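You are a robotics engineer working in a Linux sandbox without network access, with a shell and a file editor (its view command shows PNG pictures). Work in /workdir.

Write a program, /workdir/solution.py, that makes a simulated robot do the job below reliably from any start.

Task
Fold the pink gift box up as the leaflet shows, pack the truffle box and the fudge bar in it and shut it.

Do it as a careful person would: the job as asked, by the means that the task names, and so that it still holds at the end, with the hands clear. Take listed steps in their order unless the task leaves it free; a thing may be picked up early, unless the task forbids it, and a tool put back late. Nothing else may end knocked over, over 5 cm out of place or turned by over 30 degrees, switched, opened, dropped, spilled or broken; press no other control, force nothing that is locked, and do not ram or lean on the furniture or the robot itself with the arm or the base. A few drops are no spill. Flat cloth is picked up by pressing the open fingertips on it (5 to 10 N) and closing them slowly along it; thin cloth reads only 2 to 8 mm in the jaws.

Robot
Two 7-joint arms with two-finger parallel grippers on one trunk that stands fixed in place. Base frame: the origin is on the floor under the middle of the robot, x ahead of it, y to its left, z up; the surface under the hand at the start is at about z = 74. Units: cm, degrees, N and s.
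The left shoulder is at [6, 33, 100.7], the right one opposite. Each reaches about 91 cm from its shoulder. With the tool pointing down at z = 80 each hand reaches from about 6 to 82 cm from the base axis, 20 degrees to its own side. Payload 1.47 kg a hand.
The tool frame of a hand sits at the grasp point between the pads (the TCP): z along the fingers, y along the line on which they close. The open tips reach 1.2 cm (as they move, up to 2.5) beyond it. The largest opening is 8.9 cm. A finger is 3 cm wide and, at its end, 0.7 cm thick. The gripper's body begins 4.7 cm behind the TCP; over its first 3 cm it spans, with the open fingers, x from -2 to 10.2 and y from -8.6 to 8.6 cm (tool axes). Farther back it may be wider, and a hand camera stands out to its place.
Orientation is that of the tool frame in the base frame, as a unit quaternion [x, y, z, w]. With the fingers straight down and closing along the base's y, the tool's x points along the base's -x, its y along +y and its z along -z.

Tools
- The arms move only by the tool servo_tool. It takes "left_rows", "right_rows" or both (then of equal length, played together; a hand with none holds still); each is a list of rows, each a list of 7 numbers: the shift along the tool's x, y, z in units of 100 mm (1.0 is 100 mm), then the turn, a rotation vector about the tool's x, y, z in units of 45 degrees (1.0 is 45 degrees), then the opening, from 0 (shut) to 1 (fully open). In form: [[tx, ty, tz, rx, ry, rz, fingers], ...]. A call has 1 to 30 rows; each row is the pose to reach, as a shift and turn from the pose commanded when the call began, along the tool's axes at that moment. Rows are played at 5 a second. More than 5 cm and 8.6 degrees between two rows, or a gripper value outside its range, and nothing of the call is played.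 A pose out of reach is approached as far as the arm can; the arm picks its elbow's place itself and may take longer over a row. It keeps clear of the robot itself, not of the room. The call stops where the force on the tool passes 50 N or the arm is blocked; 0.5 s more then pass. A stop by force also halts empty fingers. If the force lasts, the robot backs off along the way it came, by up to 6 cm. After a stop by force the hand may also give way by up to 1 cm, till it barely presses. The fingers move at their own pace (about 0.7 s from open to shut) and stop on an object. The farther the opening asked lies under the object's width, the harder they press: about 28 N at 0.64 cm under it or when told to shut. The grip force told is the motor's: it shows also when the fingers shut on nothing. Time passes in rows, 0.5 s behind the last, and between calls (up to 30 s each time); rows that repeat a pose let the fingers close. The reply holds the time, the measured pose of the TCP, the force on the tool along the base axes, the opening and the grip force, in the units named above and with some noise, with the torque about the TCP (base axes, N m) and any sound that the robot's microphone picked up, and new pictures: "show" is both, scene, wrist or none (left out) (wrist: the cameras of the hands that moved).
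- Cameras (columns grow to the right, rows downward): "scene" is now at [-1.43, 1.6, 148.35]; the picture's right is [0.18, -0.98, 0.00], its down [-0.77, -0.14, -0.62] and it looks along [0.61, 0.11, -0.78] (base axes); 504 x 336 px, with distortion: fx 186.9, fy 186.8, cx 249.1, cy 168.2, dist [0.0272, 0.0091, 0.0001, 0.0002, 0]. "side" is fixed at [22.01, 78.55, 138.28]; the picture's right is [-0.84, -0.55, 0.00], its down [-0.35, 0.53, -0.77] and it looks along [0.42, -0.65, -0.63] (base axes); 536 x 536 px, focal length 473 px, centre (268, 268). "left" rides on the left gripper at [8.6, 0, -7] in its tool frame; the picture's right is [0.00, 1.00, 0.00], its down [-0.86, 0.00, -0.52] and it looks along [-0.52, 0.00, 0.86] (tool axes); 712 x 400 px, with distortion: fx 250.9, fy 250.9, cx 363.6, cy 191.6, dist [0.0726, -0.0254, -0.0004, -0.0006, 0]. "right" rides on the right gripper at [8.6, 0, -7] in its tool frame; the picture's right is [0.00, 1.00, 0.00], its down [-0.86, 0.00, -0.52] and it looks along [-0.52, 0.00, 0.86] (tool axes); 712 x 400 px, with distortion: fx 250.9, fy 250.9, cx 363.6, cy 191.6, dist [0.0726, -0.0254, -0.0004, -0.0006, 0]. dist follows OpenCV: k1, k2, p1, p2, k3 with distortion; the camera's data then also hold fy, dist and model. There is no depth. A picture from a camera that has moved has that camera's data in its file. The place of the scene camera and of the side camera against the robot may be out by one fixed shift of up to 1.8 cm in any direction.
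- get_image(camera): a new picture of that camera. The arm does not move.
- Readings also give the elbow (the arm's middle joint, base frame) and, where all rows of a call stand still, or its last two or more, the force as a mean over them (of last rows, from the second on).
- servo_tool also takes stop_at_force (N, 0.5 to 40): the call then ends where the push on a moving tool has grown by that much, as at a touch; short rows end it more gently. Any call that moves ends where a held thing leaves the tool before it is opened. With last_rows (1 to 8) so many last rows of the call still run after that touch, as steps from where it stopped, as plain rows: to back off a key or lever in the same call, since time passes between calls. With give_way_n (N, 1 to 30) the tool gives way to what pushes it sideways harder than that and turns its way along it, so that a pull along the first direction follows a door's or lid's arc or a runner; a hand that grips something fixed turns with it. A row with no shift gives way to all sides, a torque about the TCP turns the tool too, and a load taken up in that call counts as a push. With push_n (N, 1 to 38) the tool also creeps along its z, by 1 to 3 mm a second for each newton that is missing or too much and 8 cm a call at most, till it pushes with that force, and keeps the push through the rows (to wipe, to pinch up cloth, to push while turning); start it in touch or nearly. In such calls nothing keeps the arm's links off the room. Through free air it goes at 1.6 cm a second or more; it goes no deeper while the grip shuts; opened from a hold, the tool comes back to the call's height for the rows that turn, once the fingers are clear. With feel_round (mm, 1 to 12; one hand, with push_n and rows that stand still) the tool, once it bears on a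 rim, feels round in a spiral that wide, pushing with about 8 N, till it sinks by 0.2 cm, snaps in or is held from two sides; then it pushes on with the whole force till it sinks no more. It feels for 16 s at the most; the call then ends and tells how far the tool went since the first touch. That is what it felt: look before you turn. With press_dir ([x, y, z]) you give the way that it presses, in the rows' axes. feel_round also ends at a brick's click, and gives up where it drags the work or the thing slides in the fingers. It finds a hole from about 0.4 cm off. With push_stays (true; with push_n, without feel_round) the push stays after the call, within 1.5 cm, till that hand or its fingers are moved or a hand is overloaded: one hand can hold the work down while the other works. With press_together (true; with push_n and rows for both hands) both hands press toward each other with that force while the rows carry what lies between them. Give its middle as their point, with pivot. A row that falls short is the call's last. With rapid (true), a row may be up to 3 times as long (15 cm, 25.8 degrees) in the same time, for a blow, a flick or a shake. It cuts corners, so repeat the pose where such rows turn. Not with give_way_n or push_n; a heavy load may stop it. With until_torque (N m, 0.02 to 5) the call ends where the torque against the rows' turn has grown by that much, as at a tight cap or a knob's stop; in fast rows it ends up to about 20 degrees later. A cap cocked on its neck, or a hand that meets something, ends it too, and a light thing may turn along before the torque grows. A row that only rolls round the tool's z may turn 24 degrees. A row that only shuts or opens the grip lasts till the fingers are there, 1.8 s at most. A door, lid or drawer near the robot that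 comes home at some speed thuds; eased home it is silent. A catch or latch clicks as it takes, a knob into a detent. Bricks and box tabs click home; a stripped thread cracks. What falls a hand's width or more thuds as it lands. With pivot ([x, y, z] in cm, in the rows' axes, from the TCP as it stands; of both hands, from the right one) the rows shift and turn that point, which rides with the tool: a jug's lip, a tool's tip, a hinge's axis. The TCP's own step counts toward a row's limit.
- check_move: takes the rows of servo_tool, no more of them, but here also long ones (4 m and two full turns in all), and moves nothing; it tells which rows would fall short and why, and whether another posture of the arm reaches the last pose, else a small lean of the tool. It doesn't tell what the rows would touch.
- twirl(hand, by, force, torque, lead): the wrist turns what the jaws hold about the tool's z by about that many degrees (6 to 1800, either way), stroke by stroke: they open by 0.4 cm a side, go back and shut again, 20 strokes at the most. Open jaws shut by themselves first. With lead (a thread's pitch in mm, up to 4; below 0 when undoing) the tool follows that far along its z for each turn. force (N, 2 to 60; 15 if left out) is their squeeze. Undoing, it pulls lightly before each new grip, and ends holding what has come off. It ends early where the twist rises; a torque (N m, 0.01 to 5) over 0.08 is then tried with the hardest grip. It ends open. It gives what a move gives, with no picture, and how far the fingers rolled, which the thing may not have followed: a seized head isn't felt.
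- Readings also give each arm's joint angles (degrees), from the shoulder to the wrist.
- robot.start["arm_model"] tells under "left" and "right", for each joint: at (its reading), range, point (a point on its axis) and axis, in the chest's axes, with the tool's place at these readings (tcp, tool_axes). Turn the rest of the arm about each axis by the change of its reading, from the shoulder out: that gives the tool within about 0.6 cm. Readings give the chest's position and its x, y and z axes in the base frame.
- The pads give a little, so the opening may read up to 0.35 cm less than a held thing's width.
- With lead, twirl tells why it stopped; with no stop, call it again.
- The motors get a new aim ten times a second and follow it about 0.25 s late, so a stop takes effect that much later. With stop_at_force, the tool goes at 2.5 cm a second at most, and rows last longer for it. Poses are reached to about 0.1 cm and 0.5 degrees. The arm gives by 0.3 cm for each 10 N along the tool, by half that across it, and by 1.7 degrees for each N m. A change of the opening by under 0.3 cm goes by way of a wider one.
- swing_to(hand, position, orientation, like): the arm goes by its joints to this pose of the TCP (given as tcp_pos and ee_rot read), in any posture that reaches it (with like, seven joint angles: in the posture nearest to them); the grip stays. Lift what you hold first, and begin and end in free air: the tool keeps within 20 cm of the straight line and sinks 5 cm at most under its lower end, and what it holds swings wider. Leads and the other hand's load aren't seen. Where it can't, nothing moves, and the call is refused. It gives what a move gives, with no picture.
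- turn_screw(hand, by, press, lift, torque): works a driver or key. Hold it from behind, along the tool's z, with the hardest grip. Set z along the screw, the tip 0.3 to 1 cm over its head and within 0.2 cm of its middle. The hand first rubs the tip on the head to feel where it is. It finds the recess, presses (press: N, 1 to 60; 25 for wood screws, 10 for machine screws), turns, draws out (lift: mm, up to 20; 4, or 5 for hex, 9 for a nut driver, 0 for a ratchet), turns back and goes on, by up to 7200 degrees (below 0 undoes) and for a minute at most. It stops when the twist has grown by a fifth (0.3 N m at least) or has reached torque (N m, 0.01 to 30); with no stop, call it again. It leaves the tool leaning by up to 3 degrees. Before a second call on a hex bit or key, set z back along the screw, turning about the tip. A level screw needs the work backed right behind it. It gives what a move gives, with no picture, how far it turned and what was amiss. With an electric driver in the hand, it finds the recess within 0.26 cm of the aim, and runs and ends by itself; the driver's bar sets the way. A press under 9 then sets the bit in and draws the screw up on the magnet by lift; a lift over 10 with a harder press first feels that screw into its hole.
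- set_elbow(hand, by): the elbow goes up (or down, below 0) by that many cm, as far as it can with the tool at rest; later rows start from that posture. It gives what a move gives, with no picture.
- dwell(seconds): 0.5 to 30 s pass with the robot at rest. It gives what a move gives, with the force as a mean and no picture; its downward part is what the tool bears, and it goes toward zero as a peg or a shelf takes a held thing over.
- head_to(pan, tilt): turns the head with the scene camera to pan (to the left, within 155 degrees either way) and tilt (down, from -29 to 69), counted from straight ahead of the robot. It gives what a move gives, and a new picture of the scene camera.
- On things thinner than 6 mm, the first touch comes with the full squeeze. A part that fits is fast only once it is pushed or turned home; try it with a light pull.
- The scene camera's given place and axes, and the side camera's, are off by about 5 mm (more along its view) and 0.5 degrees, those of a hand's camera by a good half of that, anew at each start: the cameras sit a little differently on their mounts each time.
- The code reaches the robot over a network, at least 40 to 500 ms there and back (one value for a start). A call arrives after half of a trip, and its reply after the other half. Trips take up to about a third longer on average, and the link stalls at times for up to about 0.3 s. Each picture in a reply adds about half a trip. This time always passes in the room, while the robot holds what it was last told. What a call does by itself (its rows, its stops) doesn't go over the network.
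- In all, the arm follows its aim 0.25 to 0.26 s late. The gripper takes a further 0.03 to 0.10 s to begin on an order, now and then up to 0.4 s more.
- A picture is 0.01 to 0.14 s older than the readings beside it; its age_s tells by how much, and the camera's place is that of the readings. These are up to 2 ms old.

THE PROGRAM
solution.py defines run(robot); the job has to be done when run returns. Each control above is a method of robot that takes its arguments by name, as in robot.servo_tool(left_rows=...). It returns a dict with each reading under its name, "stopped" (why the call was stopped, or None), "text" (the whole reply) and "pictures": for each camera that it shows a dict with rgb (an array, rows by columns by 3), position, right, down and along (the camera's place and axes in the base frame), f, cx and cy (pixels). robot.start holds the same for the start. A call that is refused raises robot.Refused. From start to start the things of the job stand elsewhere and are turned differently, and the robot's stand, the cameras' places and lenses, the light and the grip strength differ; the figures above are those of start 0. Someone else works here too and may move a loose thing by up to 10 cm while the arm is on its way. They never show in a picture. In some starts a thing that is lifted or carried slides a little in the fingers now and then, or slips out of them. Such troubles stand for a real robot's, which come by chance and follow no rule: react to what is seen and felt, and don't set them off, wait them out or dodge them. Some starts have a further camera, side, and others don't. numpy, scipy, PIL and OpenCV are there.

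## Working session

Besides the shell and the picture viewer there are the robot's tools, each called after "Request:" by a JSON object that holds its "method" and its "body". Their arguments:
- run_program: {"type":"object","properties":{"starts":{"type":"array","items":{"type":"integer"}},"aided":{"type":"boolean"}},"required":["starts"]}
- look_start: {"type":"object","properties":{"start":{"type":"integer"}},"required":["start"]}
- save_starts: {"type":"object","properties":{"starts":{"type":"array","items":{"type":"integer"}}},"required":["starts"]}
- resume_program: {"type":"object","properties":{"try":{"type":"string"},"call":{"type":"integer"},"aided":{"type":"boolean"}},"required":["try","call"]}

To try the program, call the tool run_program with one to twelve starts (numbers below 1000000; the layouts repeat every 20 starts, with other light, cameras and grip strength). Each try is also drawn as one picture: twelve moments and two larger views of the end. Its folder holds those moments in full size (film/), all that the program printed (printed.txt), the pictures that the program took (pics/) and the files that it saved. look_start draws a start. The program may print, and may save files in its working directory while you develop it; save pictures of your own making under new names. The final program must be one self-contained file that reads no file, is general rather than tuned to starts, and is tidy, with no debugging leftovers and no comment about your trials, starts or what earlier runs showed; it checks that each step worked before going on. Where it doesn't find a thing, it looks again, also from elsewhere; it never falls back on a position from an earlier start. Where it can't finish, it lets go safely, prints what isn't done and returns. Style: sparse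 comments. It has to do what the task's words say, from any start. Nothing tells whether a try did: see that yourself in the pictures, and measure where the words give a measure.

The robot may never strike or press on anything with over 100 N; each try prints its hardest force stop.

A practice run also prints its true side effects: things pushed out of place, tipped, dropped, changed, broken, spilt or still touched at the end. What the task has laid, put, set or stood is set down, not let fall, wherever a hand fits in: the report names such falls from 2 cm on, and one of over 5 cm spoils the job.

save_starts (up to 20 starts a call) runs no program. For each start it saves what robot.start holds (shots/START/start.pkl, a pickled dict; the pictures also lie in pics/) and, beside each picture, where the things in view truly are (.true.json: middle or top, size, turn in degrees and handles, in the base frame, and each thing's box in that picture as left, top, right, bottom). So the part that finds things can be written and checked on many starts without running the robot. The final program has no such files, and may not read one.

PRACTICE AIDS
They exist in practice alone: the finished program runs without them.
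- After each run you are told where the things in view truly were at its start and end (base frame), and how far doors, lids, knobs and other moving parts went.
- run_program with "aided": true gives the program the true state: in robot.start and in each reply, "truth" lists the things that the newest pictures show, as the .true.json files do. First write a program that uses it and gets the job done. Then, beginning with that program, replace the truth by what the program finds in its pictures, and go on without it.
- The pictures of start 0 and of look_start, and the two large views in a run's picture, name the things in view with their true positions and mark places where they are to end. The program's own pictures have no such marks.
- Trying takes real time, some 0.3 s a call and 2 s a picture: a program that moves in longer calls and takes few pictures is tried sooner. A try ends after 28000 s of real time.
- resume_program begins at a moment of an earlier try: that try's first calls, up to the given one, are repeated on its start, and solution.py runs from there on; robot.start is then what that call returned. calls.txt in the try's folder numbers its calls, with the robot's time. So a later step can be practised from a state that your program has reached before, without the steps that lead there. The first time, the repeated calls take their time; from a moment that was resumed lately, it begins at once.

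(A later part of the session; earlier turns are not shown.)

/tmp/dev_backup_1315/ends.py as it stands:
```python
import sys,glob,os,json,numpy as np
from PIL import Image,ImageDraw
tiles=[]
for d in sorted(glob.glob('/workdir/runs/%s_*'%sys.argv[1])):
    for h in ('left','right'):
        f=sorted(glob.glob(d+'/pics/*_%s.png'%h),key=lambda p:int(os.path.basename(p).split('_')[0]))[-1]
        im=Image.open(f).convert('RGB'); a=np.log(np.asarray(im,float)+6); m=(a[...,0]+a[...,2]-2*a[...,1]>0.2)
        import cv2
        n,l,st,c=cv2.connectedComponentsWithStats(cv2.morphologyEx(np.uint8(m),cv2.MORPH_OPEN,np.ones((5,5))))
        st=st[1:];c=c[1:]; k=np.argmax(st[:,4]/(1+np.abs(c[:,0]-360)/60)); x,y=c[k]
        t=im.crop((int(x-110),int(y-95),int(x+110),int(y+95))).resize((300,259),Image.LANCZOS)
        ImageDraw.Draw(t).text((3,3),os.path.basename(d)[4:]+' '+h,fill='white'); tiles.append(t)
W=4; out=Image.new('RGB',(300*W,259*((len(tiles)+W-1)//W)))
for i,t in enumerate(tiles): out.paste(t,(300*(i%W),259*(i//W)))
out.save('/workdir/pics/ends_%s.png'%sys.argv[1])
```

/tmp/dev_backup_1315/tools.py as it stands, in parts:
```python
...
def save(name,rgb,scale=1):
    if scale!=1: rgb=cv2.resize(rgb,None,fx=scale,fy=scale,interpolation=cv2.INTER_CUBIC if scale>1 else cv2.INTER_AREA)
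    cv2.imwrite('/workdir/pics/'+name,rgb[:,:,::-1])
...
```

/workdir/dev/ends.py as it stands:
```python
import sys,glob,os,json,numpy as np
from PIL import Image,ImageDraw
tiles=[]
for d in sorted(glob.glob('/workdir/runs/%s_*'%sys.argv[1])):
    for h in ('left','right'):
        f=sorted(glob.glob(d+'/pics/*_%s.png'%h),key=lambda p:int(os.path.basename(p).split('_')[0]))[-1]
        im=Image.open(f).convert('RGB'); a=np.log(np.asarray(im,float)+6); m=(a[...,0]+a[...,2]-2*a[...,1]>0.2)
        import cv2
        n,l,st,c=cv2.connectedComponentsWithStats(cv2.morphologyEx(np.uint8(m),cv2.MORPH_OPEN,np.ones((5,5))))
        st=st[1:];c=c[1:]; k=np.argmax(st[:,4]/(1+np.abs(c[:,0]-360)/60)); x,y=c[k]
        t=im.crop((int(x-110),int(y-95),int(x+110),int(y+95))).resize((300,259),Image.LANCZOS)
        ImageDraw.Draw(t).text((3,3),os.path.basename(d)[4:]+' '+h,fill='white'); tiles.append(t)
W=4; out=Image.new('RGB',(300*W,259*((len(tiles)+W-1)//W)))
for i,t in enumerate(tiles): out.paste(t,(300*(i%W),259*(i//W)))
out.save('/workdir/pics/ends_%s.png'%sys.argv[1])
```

```bash
cd /workdir/dev; python3 ends.py 080; ls; cat sides.py
```

```text
__pycache__
aid.py
base.py
build.sh
clear.py
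dl.py
dry.py
ends.py
eyes.py
final
geom.py
grips.py
kin.py
lf
lg
lid.py
log.txt
ls4
main.py
mimic.py
mk
motion.py
mv.py
old
pack.py
pic.py
sides.py
t10.py
t11.py
t12.py
t13.py
t14.py
t15.py
t16.py
t17.py
t18.py
t19.py
t20.py
t21.py
t22.py
t23.py
t24.py
t25.py
t26.py
t27.py
t28.py
t29.py
t3.py
t30.py
t31.py
t32.py
t33.py
t34.py
t35.py
t36.py
t37.py
t38.py
t39.py
t4.py
t40.py
t41.py
t42.py
t43.py
t44.py
t5.py
t6.py
t7.py
t8.py
t9.py
table.py
tools.py
unused.py
vt.py
walls.py
work.py
x1.py
x2.py
x3.py
x4.py
x5.py
x6.py
x7.py
x8.py
x9.py


def ear_path(box, side, end):
    s, back = SIGN[side], end == "back"
    crease = box.crease(f"{side} {end} ear", (s * EAR_U, HALF_V + 4.2 if back else -HALF_V - 3.7))
    path = []
    for a in steps(-24 if back else -80, 140 if back else 168, 12):
        swing = np.radians(np.interp(a, [40, 130], [0, 40]) if back else 0)
        lean, roll = (42, np.interp(a, [20, 70], [-28 * s, 0])) if back else (np.interp(a, [-50, 20], [0, 22]), 0)
        path.append(pushing(crease, a, 4.4, leaning([s * np.cos(swing), -np.sin(swing)], lean, roll)))
    return path


def rolled(box, side, outer, inner):
    """The side wall with its outer part at one angle and its inner part pointing at another."""
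    top = min((inner - outer) / 2, 90)
    return box.folded(**{side + " outer": outer, side + " top": top, side + " inner": inner - outer - top})


def one_finger(point, normal, R, w, finger):
    """Pose in which one finger of the open hand touches a plane at a point, pressing along its normal."""
    outline = (PAD_HALF, 0, 0), (PAD_HALF, PAD_THICK, 0), (1.1, 1.35, -1.0)
    corners = np.array([(-x, finger * (w / 2 + y), z) for x, y, z in outline]) @ R.T
    lead = corners @ normal
    weight = np.exp((lead - lead.max()) / 0.15)
    contact = weight @ corners / weight.sum()
    return finger_at(np.asarray(point, float) - contact - normal * (lead.max() - contact @ normal), R, w)


def nutcracker(point, normal, R, back, back_normal, most):
    """One finger presses at a point while the other reaches to the plane behind it."""
    finger = 1 if R[:, 1] @ back_normal > 0 else -1
    w = most
    for _ in range(2):
        pose = one_finger(point, normal, R, w, finger)
        tip = pose.p + R @ [0, -finger * w / 2, reach(w)]
        w = float(np.clip(w + (tip - back) @ back_normal / max(finger * R[:, 1] @ back_normal, 0.2), 0, most))
    return one_finger(point, normal, R, w, finger)


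def bend(box, side):
    return max(0.0, box[side + " top"] + box[side + " inner"])


def rise(box, side, u=SIDE_END):
    """The angle at which a point of the side flap stands, seen from the flap's foot."""
    R, t = box.placing(side + " inner")
    p = R @ flat([SIGN[side] * u, 0]) + t
    return np.degrees(np.arctan2(p[2] - CARD / 2, SIGN[side] * p[0] - HALF_U))


def flap_shapes(side):
    return [{side + " outer": outer, side + " top": 0.45 * bent, side + " inner": 0.55 * bent}
            for outer, bent in product(steps(0, 90, 7.5), (0, 15, 30, 45, 60, 80, 100, 120))]


def lift_path(box, side, top=98):
    """From below a side flap that stands off the table, up to upright."""
    crease, length, aside = box.crease(side + " outer"), SIDE_END - HALF_U, np.array([SIGN[side], 0, 0])
    path = [ramp(crease, a, length, 35, d, gap=0) for a, d in ((14, -1.5), (14, 1.4), (22, 1.7), (30, 2), (38, 2.2), (46, 2.3))]
    path += [pushing(crease, a, 10.6, leaning(crease.out, 35)) for a in steps(55, top + rise(box, side, 21.4) - box[side + " outer"])]
    return [path[0].moved(aside + UP)] + path


def roll_path(box, side):
    """The top and the inner wall rolled over the ears, with the other finger backing the outer wall."""
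    s, wall = SIGN[side], box.crease(side + " outer")
    # Leaning far toward its own shoulder, the left hand would have a straight wrist.
    lean, v = (21, -2.4) if side == "left" else (35, -1.6)

    def turned(deg):
        return rot([0, s, 0], np.interp(deg, [180, 215], [20, 0])) @ leaning([0, -1], lean)

    def contact(deg):
        hinge = rolled(box, side, 92, deg).crease(side + " inner", (s * 17.8, v)).o
        r, normal = np.interp(deg, [110, 140, 215, 240, 270], [3.7, 4.3, 4.6, 4.5, 3.5]), wall.along(deg + 90)
        return hinge + r * wall.along(deg) - normal * CARD / 2, normal

    first = 105 + min(bend(box, side), 40)
    point, normal = contact(first)
    a, b = Pose(point, leaning(wall.out, 35), 0), Pose(point, turned(first), 0)
    turning, rolling = [touching(point, normal, a.towards(b, k).R) for k in np.linspace(0, 1, 9)], []
    for deg in np.r_[np.linspace(first, 180, 8)[1:], steps(180, 270, 7)[1:]]:
        back = wall.at(90, 3) + np.interp(deg, [140, 190], [1.5, -0.15]) * wall.out
        rolling.append(nutcracker(*contact(deg), turned(deg), back, -wall.out, np.interp(deg, [first, max(150, first + 20)], [0, 7])))
    return turning, rolling


def side_scoop(side, tries=0):
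    crease, length = BLANK.crease(side + " outer"), TAB_END - HALF_U
    path = scoop(crease, length, 97, 1.3, 0.45 + 0.1 * tries, 0.2, 6.0)
    return path, path[-2:-6:-1] + [ramp(crease, a, length, 35, depth, gap=6.0) for a, depth in ((55, 1.5), (42, 1.5), (36, 1), (36, -2))]


def side_stage():
    shape = BLANK.folded(front=88, back=62)
    poses = [("left", LID_GRIP.pose(shape).back(7.5)), ("left", roll_path(shape, "left")[1][-1].back(9))]
    for side in HANDS:
        poses += [(side, q) for q in (side_scoop(side)[0][0], ear_path(shape, side, "back")[0], roll_path(shape, side)[1][-1])]
    return Stage((53, 16, -90), (-90,), shape, poses, [(0, -HALF_V - 1)])


def fold_ears(job):
    bring(job, side_stage())
    for side in ("right", "left"):
        ends = [end for end in ("back", "front") if job.box[f"{side} {end} ear"] < 60]
        if not ends:
            continue
        grip = FRONT_GRIP[OTHER[side]]
        grip.take(job, front=88)
        for end in ends:
            path = ear_path(job.box, side, end)
            back = path[-2:-9 if end == "back" else -10:-1]
            job.prepare(side, path + back)
            job.hover(side, path[0], 8, 2)
            job.move(side, path + path[-1:] * 3, cm=2.5)
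            job.move(side, back, cm=3)
            job.park(side, 7, 3)
            job.see({f"{side} {end} ear": 72 if end == "back" else 87}, cameras=[side])
        grip.leave(job)


def raise_sides(job):
    bring(job, side_stage(), 4)
    for side in HANDS:
        if job.box[side + " outer"] > 30:
            continue
        grip, (path, back) = FRONT_GRIP[OTHER[side]], side_scoop(side, job.tries)
        if rise(job.box, side) > 14:
            path = lift_path(job.box, side)
            back = path[:0:-1]
        grip.take(job, front=80)
        job.hover(side, path[0], 0, 6)
        job.see()
        job.move(side, [path[0].moved(UP)])
        job.move(side, path + path[-1:] * 3)
        job.move(side, back, cm=3)
        job.park(side, 3, 3)
        job.see({side + " outer": 45}, flap_shapes(side), cameras=[side])
        grip.set(job, front=91)
        grip.leave(job)
        job.box = job.box.folded(front=84)


def latched(side):
    return {side + " outer": 90, side + " top": 80, side + " inner": 99, side + " front ear": 90, side + " back ear": 90}


def roll_over(job, side, rolling):
    for part in (rolling[:9], rolling[9:15], rolling[15:-3]):
        if not job.arms.go({side: [job.box.pose(q) for q in part + part[-1:] * 2]}, cm=2.5):
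            nearest = np.argmin([np.linalg.norm(q.p - job.here(side).p) for q in part])
            job.move(side, part[nearest:] + part[-1:] * 2, cm=1.5, deg=4)
        if np.linalg.norm(job.arms.force(side)) > 28:
            raise Stop(f"the {side} inner wall jammed")


def latch(job, side, pose, before):
    """Squeeze the double wall flat and stroke it downward until its tabs click into their slots."""
    arms = job.arms
    for k in range(20):
        gap, q = max(arms.width(side) - (0.05 if k % 3 else 0.3), 1.0) if k else 2.2, pose.moved(-0.2 * min(k, 2) * UP)
        job.move(side, [q.but(w=gap)] * 3 + [q.but(w=0)] * 3)
        if arms.width(side) > 1.15:
            continue
        rest, level = arms.aim[side].but(w=0.45), arms.pose(side).p[2]
        loaded = rest.moved(-job.give(side) @ (17 * UP))
        arms.must({side: [rest] * 3})
        for stroke in (0.9, 1.3, 1.7, 2.1):
            arms.must({side: [loaded.moved(-stroke * UP)] * 3}, cm=0.5)
            if arms.clicks >= before + 2 or level - arms.pose(side).p[2] > 1.1 or arms.force(side)[2] > 30:
                break
        arms.must({side: [arms.aim[side].but(w=1.4)] * 3})
        if arms.clicks > before:
            break


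def roll_side(job, side):
    first = OTHER[side] + " inner" not in job.settled
    grip = LID_GRIP if first else FRONT_GRIP[OTHER[side]]
    if bend(job.box, side) > 45:
        raise Stop(f"the {side} wall has sprung out and curled")
    grip.take(job, **({"back": 68} if first else {"front": 84}))
    path = lift_path(job.box, side)
    whole = path + sum(roll_path(job.box, side), [])
    job.prepare(side, whole + [whole[-1].moved(-2 * UP), whole[-1].back(4)])
    job.hover(side, path[0], 0, 6)
    job.move(side, path + path[-1:] * 2, cm=2.5)
    if first:
        grip.set(job, back=91, lid=job.box["lid"] + 2)
    turning, rolling = roll_path(job.box, side)
    job.move(side, turning + turning[-1:] * 2, cm=2.5)
    job.box = job.box.folded(**{side + " top": job.box[side + " top"] + 6, side + " inner": job.box[side + " inner"] + 5,
                                side + " front ear": 90, side + " back ear": 90})
    job.see({side + " outer": 90})
    if job.box[side + " outer"] < 75:
        raise Stop(f"the {side} wall did not come up")
    clicks, home = job.arms.clicks, rolling[-1].moved(-0.7 * UP)
    try:
        roll_over(job, side, rolling)
        latch(job, side, home, clicks)
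    finally:
        if job.arms.clicks > clicks:
            job.settled.update(latched(side))
            job.box = job.box.folded(**latched(side))
    job.move(side, [home.but(w=3.5)] * 2 + [home.but(w=3.5).moved([0, 1.8, 7])])
    job.park(side, 0, 2)
    grip.leave(job)
    job.box = job.box.folded(lid=0, back=84)
```

View /workdir/pics/ends_080.png

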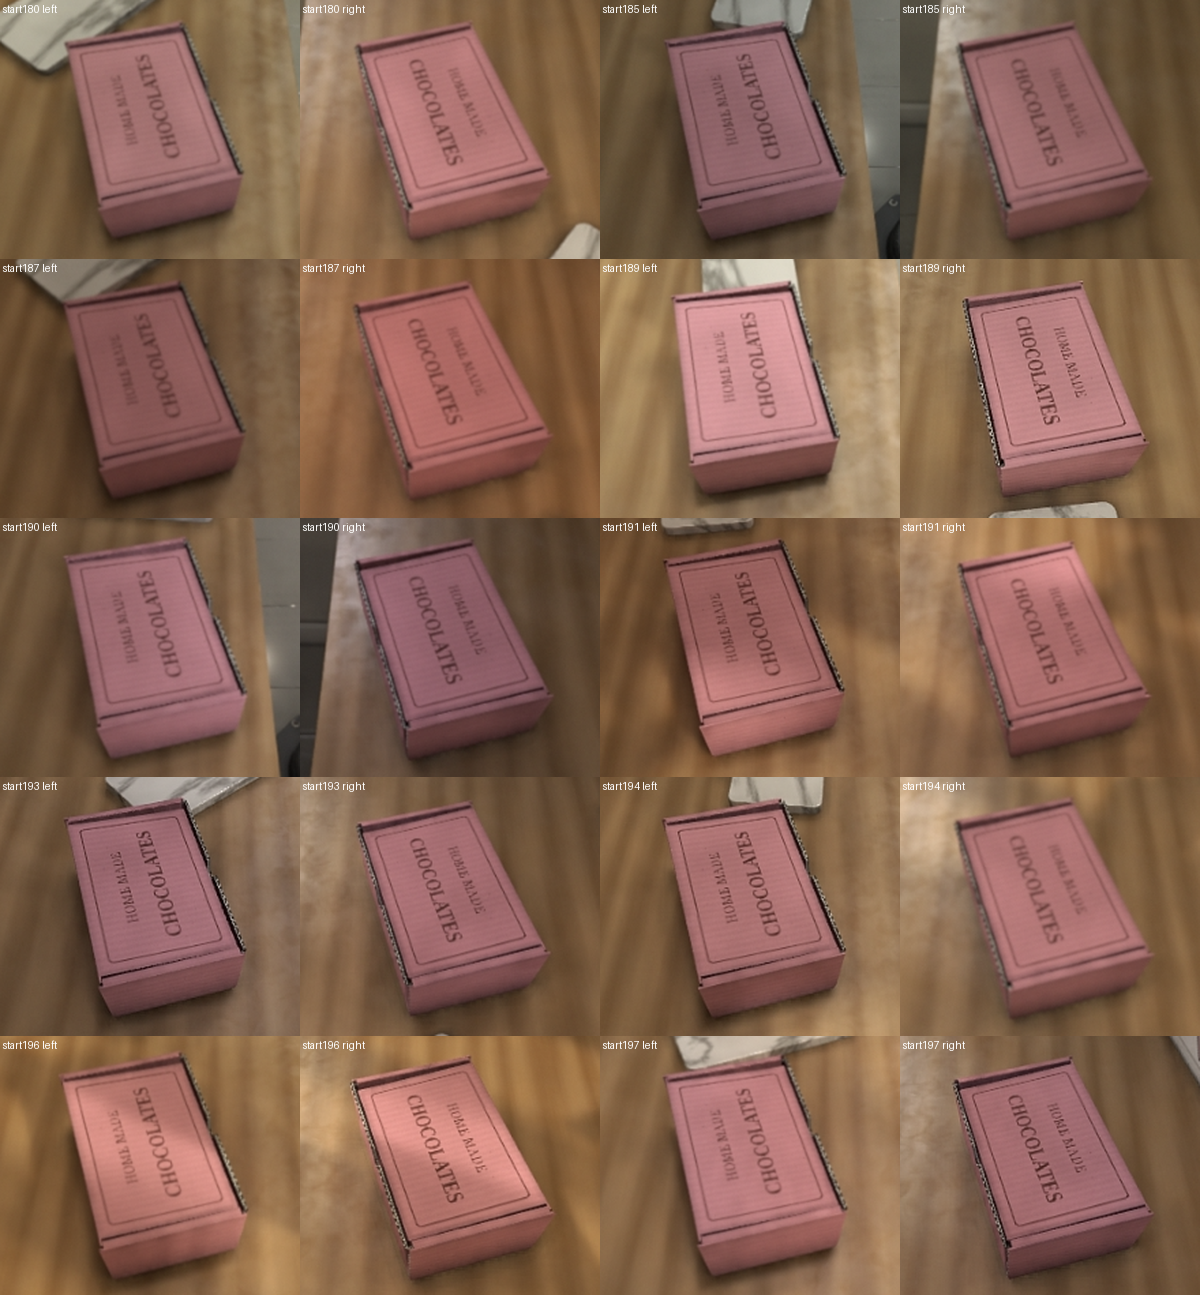

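```bash
cd /workdir/runs; head -5 080_start196/calls.txt | cut -c1-300; grep -il click 080_*/calls.txt; grep -ic click 080_*/calls.txt; cat /workdir/dev/pack.py
```

```text
1 2.5 s swing_to
2 3.5 s servo_tool
3 5.3 s swing_to
4 6.3 s servo_tool
5 6.5 s get_image
080_start180/calls.txt:0
080_start185/calls.txt:0
080_start187/calls.txt:0
080_start189/calls.txt:0
080_start190/calls.txt:0
080_start191/calls.txt:0
080_start193/calls.txt:0
080_start194/calls.txt:0
080_start196/calls.txt:0
080_start197/calls.txt:0


SWEETS = {"truffle box": (15, 48, 0.2), "fudge bar": (66, 105, 0.27)}
SLAB, IN_BOX_V = 1.2, 0.55
TRAY = BLANK.folded(front=90, back=89, **latched("left"), **latched("right"))
TRAY_FOOTING = [(u, -HALF_V - 1) for u in (-HALF_U, HALF_U)]
OVER_SWEETS = Pose([52, -34, TABLE_HEIGHT + 27], leaning([0, -1], 38), MAX_OPEN)


def wrapper(job, view, name):
    """How much each pixel has the hue of this sweet's wrapper, which glare and shade leave as it is."""
    low, high, least = SWEETS[name]
    hue = np.degrees(np.arctan2(-view.blue, view.red))
    hands = view.cover(hand_shapes(job.arms.pose(view.name)))
    return np.float32(between(hue, low, high, 6) * between(np.hypot(view.red, view.blue), least, 9, 0.1) * ~hands)


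def square(reach_cm, step):
    line = np.arange(-round(reach_cm / step), round(reach_cm / step) + 1) * step
    return flat(np.stack(np.meshgrid(line, line, indexing="ij"), -1), 0)


def stamp(yaw, step):
    out = (np.abs(square(7.5, step) @ rot(UP, yaw))[..., :2] - SWEET[:2] / 2).max(-1)
    inside, ring = between(out, -9, 0, step), between(out, 0, 1.2, step)
    return np.float32(inside / inside.sum() - ring / ring.sum())


def find_sweet(job, hand, name, near, reach_cm):
    """The middle of its underside and its turn, sought at the height of near; None where it is not seen."""
    view, yaw = job.view(hand), 0.0
    evidence = wrapper(job, view, name)
    for reach_cm, step, turns in ((reach_cm, 0.5, np.arange(0, 180, 7.5)), (1.5, 0.1, np.arange(-9, 9.1, 1.5))):
        cells = near + square(reach_cm + 7.5, step) + SWEET[2] * UP
        image = np.float32(sample(evidence, view.project(cells)) * job.table.holds(cells))
        scores = np.array([cv2.matchTemplate(image, stamp(yaw + turn, step), cv2.TM_CCORR) for turn in turns])
        for spot in job.found_empty if reach_cm > 20 else ():
            scores[:, np.linalg.norm(near + square(reach_cm, step) - spot, axis=-1) < 6] *= 0.6
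        best = np.unravel_index(scores.argmax(), scores.shape)
        if step < 0.5:
            best = [np.average(index, weights=np.exp((scores - scores.max()) / 0.01)) for index in np.indices(scores.shape)]
        near, yaw = near + flat(np.array(best[1:]) * step - reach_cm, 0), yaw + np.interp(best[0], range(len(turns)), turns)
    return (near, yaw) if scores.max() > 0.3 else None


def overhang(job, name, foot):
    """How far a held sweet sticks out beyond where it should. Only its far end is clear of the fingers' reflection."""
    view, along = job.view("right"), np.arange(-40, 41) / 10
    cells = np.stack(np.broadcast_arrays(np.linspace(-1.5, 1.5, 9), SWEET[0] / 2 + along[:, None], SWEET[2]), -1)
    profile = sample(wrapper(job, view, name), view.project(foot + cells @ job.box.R.T)).mean(1)
    drop = np.correlate(profile, np.sign(np.arange(10, -11, -1)) / 10, "valid")
    return along[10 + drop.argmax()] if drop.max() > 0.3 else 0.0


def look_for(job, name):
    z = job.table.z
    looks = [("right", OVER_SWEETS), ("right", job.box.pose(Pose([12, -7, 22], leaning([0.6, -1], 28), MAX_OPEN))),
             ("right", Pose([44, -20, z + 28], leaning([-1, -0.5], 30), MAX_OPEN)), ("left", job.lookout("left"))]
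    for hand, pose in looks:
        job.arms.travel(hand, pose)
        found = find_sweet(job, hand, name, pose.p * [1, 1, 0] + (z + SLAB / 2) * UP, 45)
        if found:
            return found
    raise Stop(f"the {name} is not to be seen")


def heading(v):
    return np.degrees(np.arctan2(v[1], v[0]))


def on_sweet(foot, yaw, skew=0, w=0.0):
    """Fingers astride a sweet whose underside has its middle at foot, leaning along it. Askew and leaning more, they reach farther."""
    toward, (ahead, lean) = rot(UP, yaw + skew)[:, 0], (0, 44) if skew else (0.7, 28)
    return finger_at(foot + ahead * toward + 0.25 * UP, leaning(toward, lean), SWEET[1], x=-PAD_HALF).but(w=w)


def in_box(u, height=0.0):
    return on_sweet(np.array([u, IN_BOX_V, CARD + height]), -90)


def turn_round(shoulder, a, b):
    """From one pose to another of the same lean, turning the way the wrist allows."""
    start, end = (heading(q.p - shoulder) + wrapped(heading(q.R[:, 0]) - heading(q.p - shoulder)) for q in (a, b))
    return [a.but(p=a.p + s * (b.p - a.p), R=rot(UP, s * (end - start)) @ a.R) for s in np.linspace(0, 1, 7)]


def way_in(job, foot, yaw, u):
    """From a sweet's place, low as long as may be, over the side wall to its place in the box."""
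    box, (aside, behind, _) = job.box, job.box.local(foot)
    goal, height = box.pose(in_box(u)), 3.7 if aside > 25 or behind > 12 else 8.5
    lifted = on_sweet(np.array([*foot[:2], box.o[2] + CARD + height]), yaw)
    stations = [(27, height)] * bool(behind > 5) + [(22, height), (18, 8.5)] * bool(aside > 16)
    way = [box.pose(in_box(at, z).moved([0, -4, 0])) for at, z in stations] + [box.pose(in_box(u, 8.5).moved([0, -2, 0]))]
    return turn_round(job.arms.chain["right"].shoulder, lifted, way[0]) + way + [goal]


def choose_grip(job, foot, yaw):
    """The end of the sweet that the hand leans to, and how far askew it has to come."""
    best, near_lid = (np.inf,), np.linalg.norm(foot - job.box.at([0, HALF_V, 0])) < 25
    for end, skew in product((yaw, yaw + 180), (0, 25, -25)):
        postures = [job.arms.chain["right"].posture(on_sweet(foot + height * UP, end, skew)) for height in (0, 10)]
        cost = sum(10 * miss + odd + 5 * max(0, 0.75 - q[3]) for q, miss, odd in postures)
        best = min(best, (cost + 4 * bool(skew) + 3 * near_lid * np.sin(np.radians(end - job.box.yaw)), end, skew))
    return best[1:]


def make_room(job, pose, later):
    """Bring the box out of the way of the arm at this pose, and within its reach for the later ones."""
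    liked, wrist = job.table.best_place(lid_stage(), job.box)[0], pose.back(WRIST).p
    arm = np.r_[np.linspace(pose.p, wrist, 4), np.linspace(wrist, job.arms.chain["right"].shoulder, 7)[1:4]]
    bring(job, Stage((*liked.o[:2], liked.yaw), (-70, -75, -80, -90), TRAY, [("right", q) for q in later], TRAY_FOOTING, arm))
    job.arms.travel("right", OVER_SWEETS)


def touch_down(job, pose):
    """Down to the pose or to what is in the way; returns the pose just short of that."""
    job.arms.go({"right": pose}, cm=0.25, stop_at_force=3, carrying=True)
    return pose.but(p=[*pose.p[:2], job.arms.pose("right").p[2] + 0.1])


def take_sweet(job, name, foot, yaw, skew, later):
    """Shut the right hand on the sweet; returns the sweet's place and turn as last seen."""
    arms, w = job.arms, 8.0 if skew else 6.6

    def above(*heights):
        return [on_sweet(foot + height * UP, yaw, skew, w) for height in heights]

    first, = above(12)
    if arms.awkward("right", first) or angle_between(arms.aim["right"].R, first.R) > 100:
        arms.swing("right", first if job.box.local(foot)[0] > 25 else first.but(p=arms.aim["right"].p))
    arms.prepare("right", above(12, 0) + later)
    for height in (12, 6, 6, 6):
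        arms.must({"right": above(height, height)})
        found = find_sweet(job, "right", name, foot, 13)
        if not found:
            job.found_empty.append(foot)
            raise Stop(f"the {name} is not where it seemed to be")
        shift, foot, yaw = np.linalg.norm(found[0] - foot), found[0], yaw + wrapped(2 * (found[1] - yaw)) / 2
        if shift < 1.0 and height < 12:
            break
    foot[2] = job.table.z
    arms.must({"right": above(3.5, 3.2)})
    q = touch_down(job, *above(-0.2))
    q = q.moved((-q.R[2, 2] * (reach(SWEET[1]) - reach(w)) - 0.1) * UP)
    foot[2] += q.p[2] - above(0)[0].p[2]
    if foot[2] > job.table.z + SLAB + 0.9:
        raise Stop(f"a finger came down on something by the {name}")
    arms.must({"right": [q] + [q.but(w=0)] * 4})
    if not -0.5 < arms.width("right") - SWEET[1] < (2.2 if skew else 0.5):
        raise Stop(f"the {name} was not caught")
    return foot, yaw


def let_go(job, pose):
    q = touch_down(job, pose.moved(-0.5 * UP)).but(w=max(job.arms.width("right"), SWEET[1]) + 0.9)
    job.arms.must({"right": [q, q, q.moved(8 * UP)] + [q.but(w=7.5).moved(12 * UP)] * 2}, cm=2.5)


def turn_sweet(job, name, foot, yaw, skew):
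    """A sweet that lies far off and crosswise is turned on the spot to point at the shoulder."""
    make_room(job, on_sweet(foot, yaw, skew), [])
    foot, yaw = take_sweet(job, name, foot, yaw, skew, [])
    q, turn = job.arms.aim["right"], wrapped(heading(job.arms.chain["right"].shoulder - foot) - yaw - skew)
    path = [Pose(foot + R @ (q.p - foot) + 0.4 * UP, R @ q.R, 0) for R in map(partial(rot, UP), steps(0, turn))]
    job.arms.must({"right": path + path[-1:]})
    let_go(job, path[-1].moved(-0.4 * UP))


def put_in(job, name, foot, yaw, u):
    arms = job.arms
    if np.abs(job.box.local(foot)[:2] / [HALF_U, HALF_V]).max() > 1.2:
        make_room(job, on_sweet(foot, yaw), [in_box(u), in_box(u, 8.5)])
    foot, yaw = take_sweet(job, name, foot, yaw, 0, way_in(job, foot, yaw, u))
    box, taken, (*way, goal) = job.box, arms.aim["right"], way_in(job, foot, yaw, u)
    try:
        if not arms.go({"right": way + way[-1:]}, cm=3, carrying=True):
            way = way[:np.argmin([np.linalg.norm(q.p - arms.aim["right"].p) for q in way])]
            raise Stop(f"the {name} could not be carried to the box")
        if abs(arms.width("right") - SWEET[1]) > 0.5:
            raise Stop(f"the {name} slipped out")
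        slid = overhang(job, name, box.at([u, IN_BOX_V - 2, CARD + 8.5]))
        goal = goal.moved(np.clip(np.clip(slid, -0.3, 0.3) - slid, -1.2, 2.5) * box.R[:, 1])
        if not arms.go({"right": [goal.moved(8 * UP), goal.moved(1.2 * UP)]}, cm=1.0, stop_at_force=6, carrying=True):
            raise Stop(f"the {name} did not go in")
    except Stop:
        if arms.width("right") > 2:
            arms.go({"right": way[::-1] + [taken.moved(UP)]}, cm=3)
            let_go(job, taken)
        raise
    let_go(job, goal)


def lies_inside(box, foot, yaw):
    corners = box.local(foot + np.array(list(product((-0.5, 0.5), (-0.5, 0.5), (0,)))) * SWEET @ rot(UP, yaw).T)
    return np.abs(corners[:, 0]).max() < 9.2 and -5.6 < corners[:, 1].min() and corners[:, 1].max() < 6.9


def pack(job, name):
    job.see()
    found = look_for(job, name)
    if not lies_inside(job.box, *found):
        other, (yaw, skew) = next(iter(job.packed.values()), 3.1), choose_grip(job, *found)
        if skew:
            turn_sweet(job, name, found[0], yaw, skew)
            found = look_for(job, name)
            yaw = choose_grip(job, *found)[0]
        put_in(job, name, found[0], yaw, np.clip(other - 6.2 * np.sign(other), -5.5, 5.5))
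        job.see(cameras=["right"])
        found = find_sweet(job, "right", name, job.box.at([0, 0, CARD]), 12)
    if found and lies_inside(job.box, *found):
        job.packed[name] = job.box.local(found[0])[0]
    job.park_both()
```

```bash
cd /workdir/dev; cd /workdir/runs/080_start196; sed -n 290,352p calls.txt | tr '\n' ';'; echo; ls pics/*.png | tail -50 | tr '\n' ' '; grep -n "def go" -A48 /workdir/dev/motion.py
```

```text
290 526.1 s servo_tool;291 528.1 s servo_tool;292 532.5 s servo_tool;293 533.9 s servo_tool;294 535.9 s servo_tool;295 540.3 s swing_to;296 541.2 s servo_tool;297 541.3 s get_image;298 541.4 s get_image;299 541.6 s get_image;300 541.9 s get_image;301 542.0 s get_image;302 544.4 s servo_tool;303 544.5 s get_image;304 547.4 s servo_tool;305 550.2 s swing_to;306 551.6 s servo_tool;307 554.0 s swing_to;308 555.0 s servo_tool;309 556.9 s servo_tool;310 557.0 s get_image;311 558.3 s servo_tool;312 558.4 s get_image;313 559.5 s servo_tool;314 562.9 s servo_tool;315 565.0 s servo_tool;316 569.4 s servo_tool;317 569.5 s get_image;318 573.7 s servo_tool;319 575.3 s servo_tool;320 577.6 s servo_tool;321 577.7 s get_image;322 578.0 s get_image;323 580.8 s servo_tool;324 585.2 s swing_to;325 586.2 s servo_tool;326 588.7 s servo_tool;327 588.8 s get_image;328 588.9 s get_image;329 592.0 s servo_tool;330 593.8 s servo_tool;331 597.4 s servo_tool;332 599.0 s servo_tool;333 601.8 s servo_tool;334 601.9 s get_image;335 602.0 s get_image;336 605.0 s swing_to;337 606.0 s servo_tool;338 607.7 s servo_tool;339 609.7 s servo_tool;340 609.7 s get_image;341 609.9 s get_image;342 613.0 s servo_tool;343 618.9 s servo_tool;344 621.8 s servo_tool;345 627.3 s servo_tool;346 629.3 s servo_tool;347 632.9 s swing_to;348 633.8 s servo_tool;349 636.0 s servo_tool;350 639.4 s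 swing_to;351 640.3 s servo_tool;352 640.4 s get_image;
pics/233_right.png pics/241_left.png pics/242_right.png pics/260_left.png pics/261_right.png pics/270_left.png pics/271_right.png pics/288_left.png pics/289_right.png pics/292_right.png pics/297_right.png pics/299_right.png pics/305_right.png pics/310_right.png pics/311_right.png pics/315_left.png pics/316_right.png pics/318_right.png pics/326_right.png pics/328_right.png pics/337_left.png pics/338_right.png pics/339_scene.png pics/340_left.png pics/341_right.png pics/343_right.png pics/350_right.png pics/352_right.png pics/357_right.png pics/362_right.png pics/363_right.png pics/368_left.png pics/369_right.png pics/375_left.png pics/376_right.png pics/382_left.png pics/383_right.png pics/395_left.png pics/396_right.png pics/397_left.png pics/398_right.png pics/399_scene.png pics/401_left.png pics/402_right.png pics/415_left.png pics/416_right.png pics/418_left.png pics/419_right.png pics/433_left.png pics/434_right.png 83:    def go(self, paths, cm=4.5, deg=8.0, carrying=False, **options):
84-        """Follow the paths; False where the move was stopped or fell short."""
85-        dense, elbows = self.densify({h: [v] if isinstance(v, Pose) else v for h, v in paths.items()}, cm, deg), [8]
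86-        while len(next(iter(dense.values()))):
87-            n = min(30, len(next(iter(dense.values()))))
88-            while n > 1 and any(angle_between(self.aim[h].R, q.R) > 150 for h, v in dense.items() for q in v[:n]):
89-                n -= 1
90-            resting = {h: [q] for h, q in self.aim.items()}
91-            self.play({h: v[:n] for h, v in dense.items()}, **options)
92-            stopped, text, short = self.last["stopped"] or "", self.last["text"], list(filter(self.short, dense))
93-            if not (stopped or short):
94-                dense = {h: v[n:] for h, v in dense.items()}
95-                continue
96-            for h in HANDS if stopped else short:
97-                self.resync(h)
98-            row = re.search(r"row (\d+)", stopped or text[text.index("out of reach"):])
99-            if row and "held thing left" in stopped and not carrying:
100-                n = int(row.group(1))
101-            elif row and not stopped and re.search("robot's body|this posture", text) and elbows:
102-                n, self.last = int(row.group(1)) - 1, self.robot.set_elbow(hand=short[0], by=elbows.pop())
103-            else:
104-                return False
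105-            dense = self.densify({**resting, **{h: v[n:] or v[-1:] for h, v in dense.items()}}, cm, deg)
106-        for h in paths:
107-            self.trim(h)
108-        return True
109-
110-    def must(self, paths, **options):
111-        if not self.go(paths, **options):
112-            raise Stop(f"the {' or '.join(paths)} hand was held up")
113-
114-    def swing(self, h, pose, like=None):
115-        goal = dict(hand=h, position=pose.p.tolist(), orientation=Rot.from_matrix(pose.R).as_quat().tolist())
116-        for wish in (dict(like=np.degrees(self.chain[h].posture(pose)[0] if like is None else like).tolist()), {}):
117-            with suppress(self.robot.Refused):
118-                self.last = self.robot.swing_to(**goal, **wish)
119-                self.aim[h] = pose.but(w=self.aim[h].w)
120-                if self.last["stopped"]:
121-                    self.resync(h)
122-                break
123-        self.must({h: [pose] * 2})
124-
125-    def prepare(self, h, path, after=()):
126-        """In free air, turn the elbow to where the path can be followed smoothly."""
127-        counts = [len(self.densify({h: part}, 4.8, 8.4)[h]) for part in (path[:1], path)]
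128-        rate = partial(self.chain[h].roughness, poses=self.densify({h: [*path, *after]}, 4.8, 8.4)[h], work=range(*counts))
129-        now = rate(np.radians(self.joints(h)))
130-        if now > 25:
131-            cost, q = min(((rate(q) + 3 * far, q) for far, q in self.chain[h].swivels(self.aim[h])), key=lambda c: c[0])
```

View /workdir/runs/080_start196/film.png

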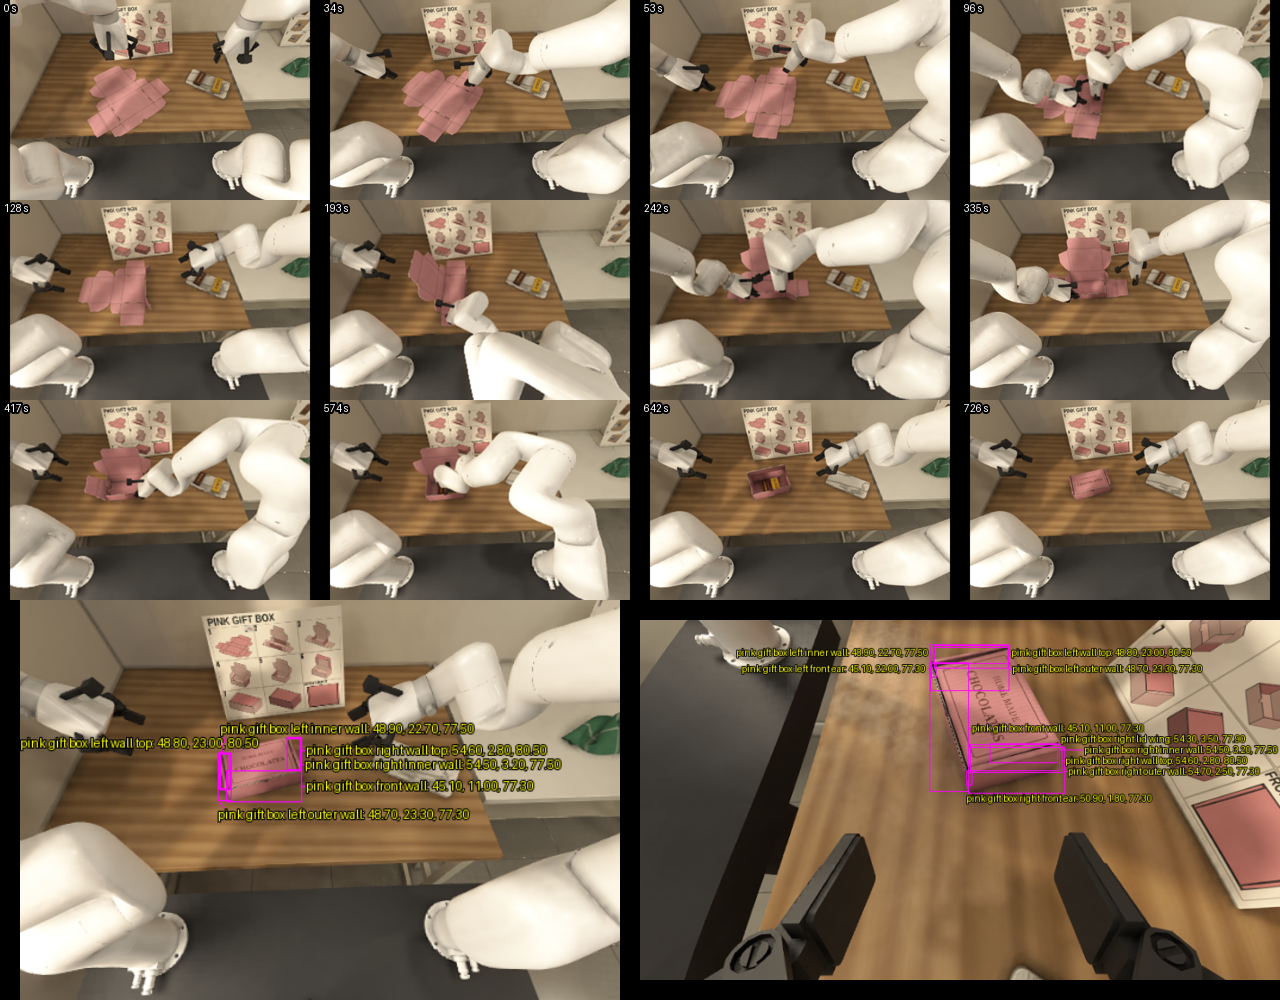

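```bash
cd /workdir/runs/080_start196/pics; python3 -c "
from PIL import Image
n=['318_right','328_right','339_scene','343_right','352_right','363_right']
W=Image.new('RGB',(712*2,400*3))
for i,k in enumerate(n):
    W.paste(Image.open(k+'.png').convert('RGB'),((i%2)*712,(i//2)*400))
W.save('/workdir/pics/chk196.png')
"; cd ..; sed -n 255,296p calls.txt | tr '\n' ';'; echo; grep -n -E "open\(|\.pkl|truth|print\(|#" /workdir/solution.py | cut -c1-200; cmp /workdir/solution.py solution.py && echo same
```

```text
255 466.7 s servo_tool;256 469.4 s swing_to;257 470.3 s servo_tool;258 472.6 s servo_tool;259 472.6 s get_image;260 473.9 s servo_tool;261 474.0 s get_image;262 475.1 s servo_tool;263 478.3 s servo_tool;264 480.3 s servo_tool;265 486.9 s servo_tool;266 488.0 s servo_tool;267 488.1 s get_image;268 492.4 s servo_tool;269 494.8 s servo_tool;270 497.1 s servo_tool;271 497.2 s get_image;272 497.5 s get_image;273 500.6 s servo_tool;274 504.3 s swing_to;275 505.3 s servo_tool;276 505.4 s get_image;277 505.5 s get_image;278 507.9 s servo_tool;279 508.0 s get_image;280 510.4 s servo_tool;281 514.6 s swing_to;282 516.1 s servo_tool;283 518.5 s swing_to;284 519.5 s servo_tool;285 520.4 s servo_tool;286 520.5 s get_image;287 521.8 s servo_tool;288 521.9 s get_image;289 522.9 s servo_tool;290 526.1 s servo_tool;291 528.1 s servo_tool;292 532.5 s servo_tool;293 533.9 s servo_tool;294 535.9 s servo_tool;295 540.3 s swing_to;296 541.2 s servo_tool;
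288:# The blank in its own frame: u along the box, v toward the lid, z up from the table.
735:        # Only the leaflet, at the back of the table, stands higher than the sweets on their slab.
1340:    # Leaning far toward its own shoulder, the left hand would have a straight wrist.
1903:            print(f"{step.words}: it did not work")
1905:            print(f"{step.words}: {trouble}")
1914:            return print("Not done:", ", ".join(rest.words for rest in STEPS[k:]))
1915:    print("The box is folded, packed and shut.")
same
```

View /workdir/pics/chk196.png

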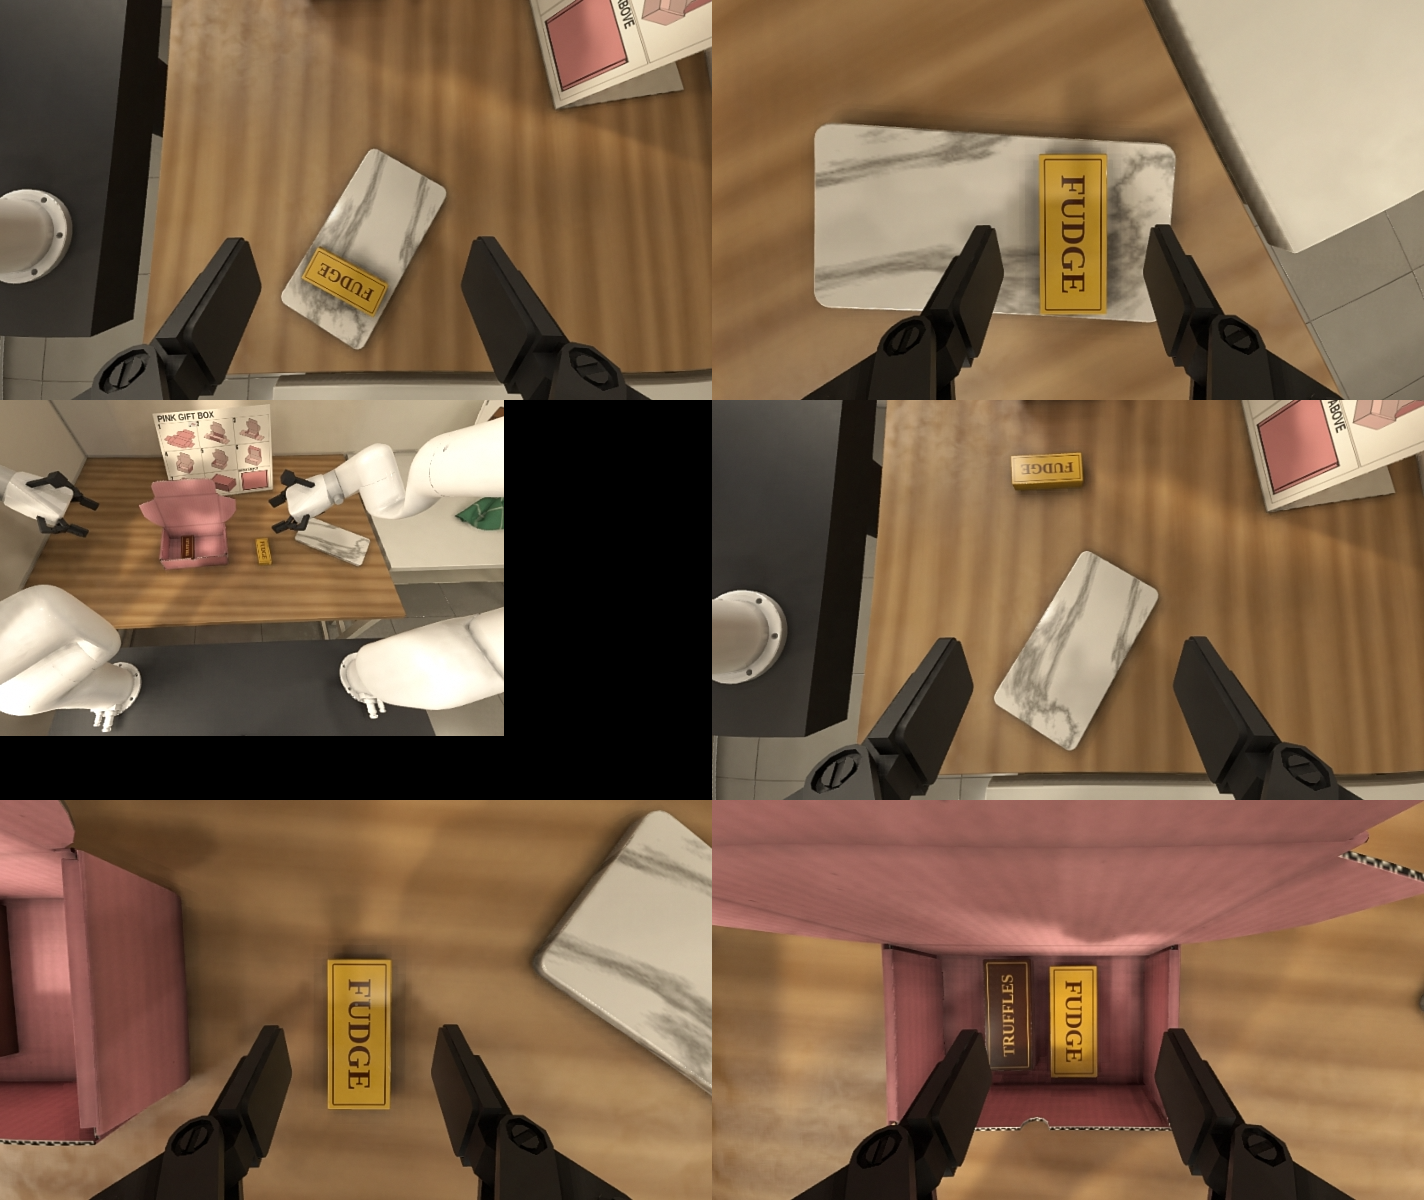

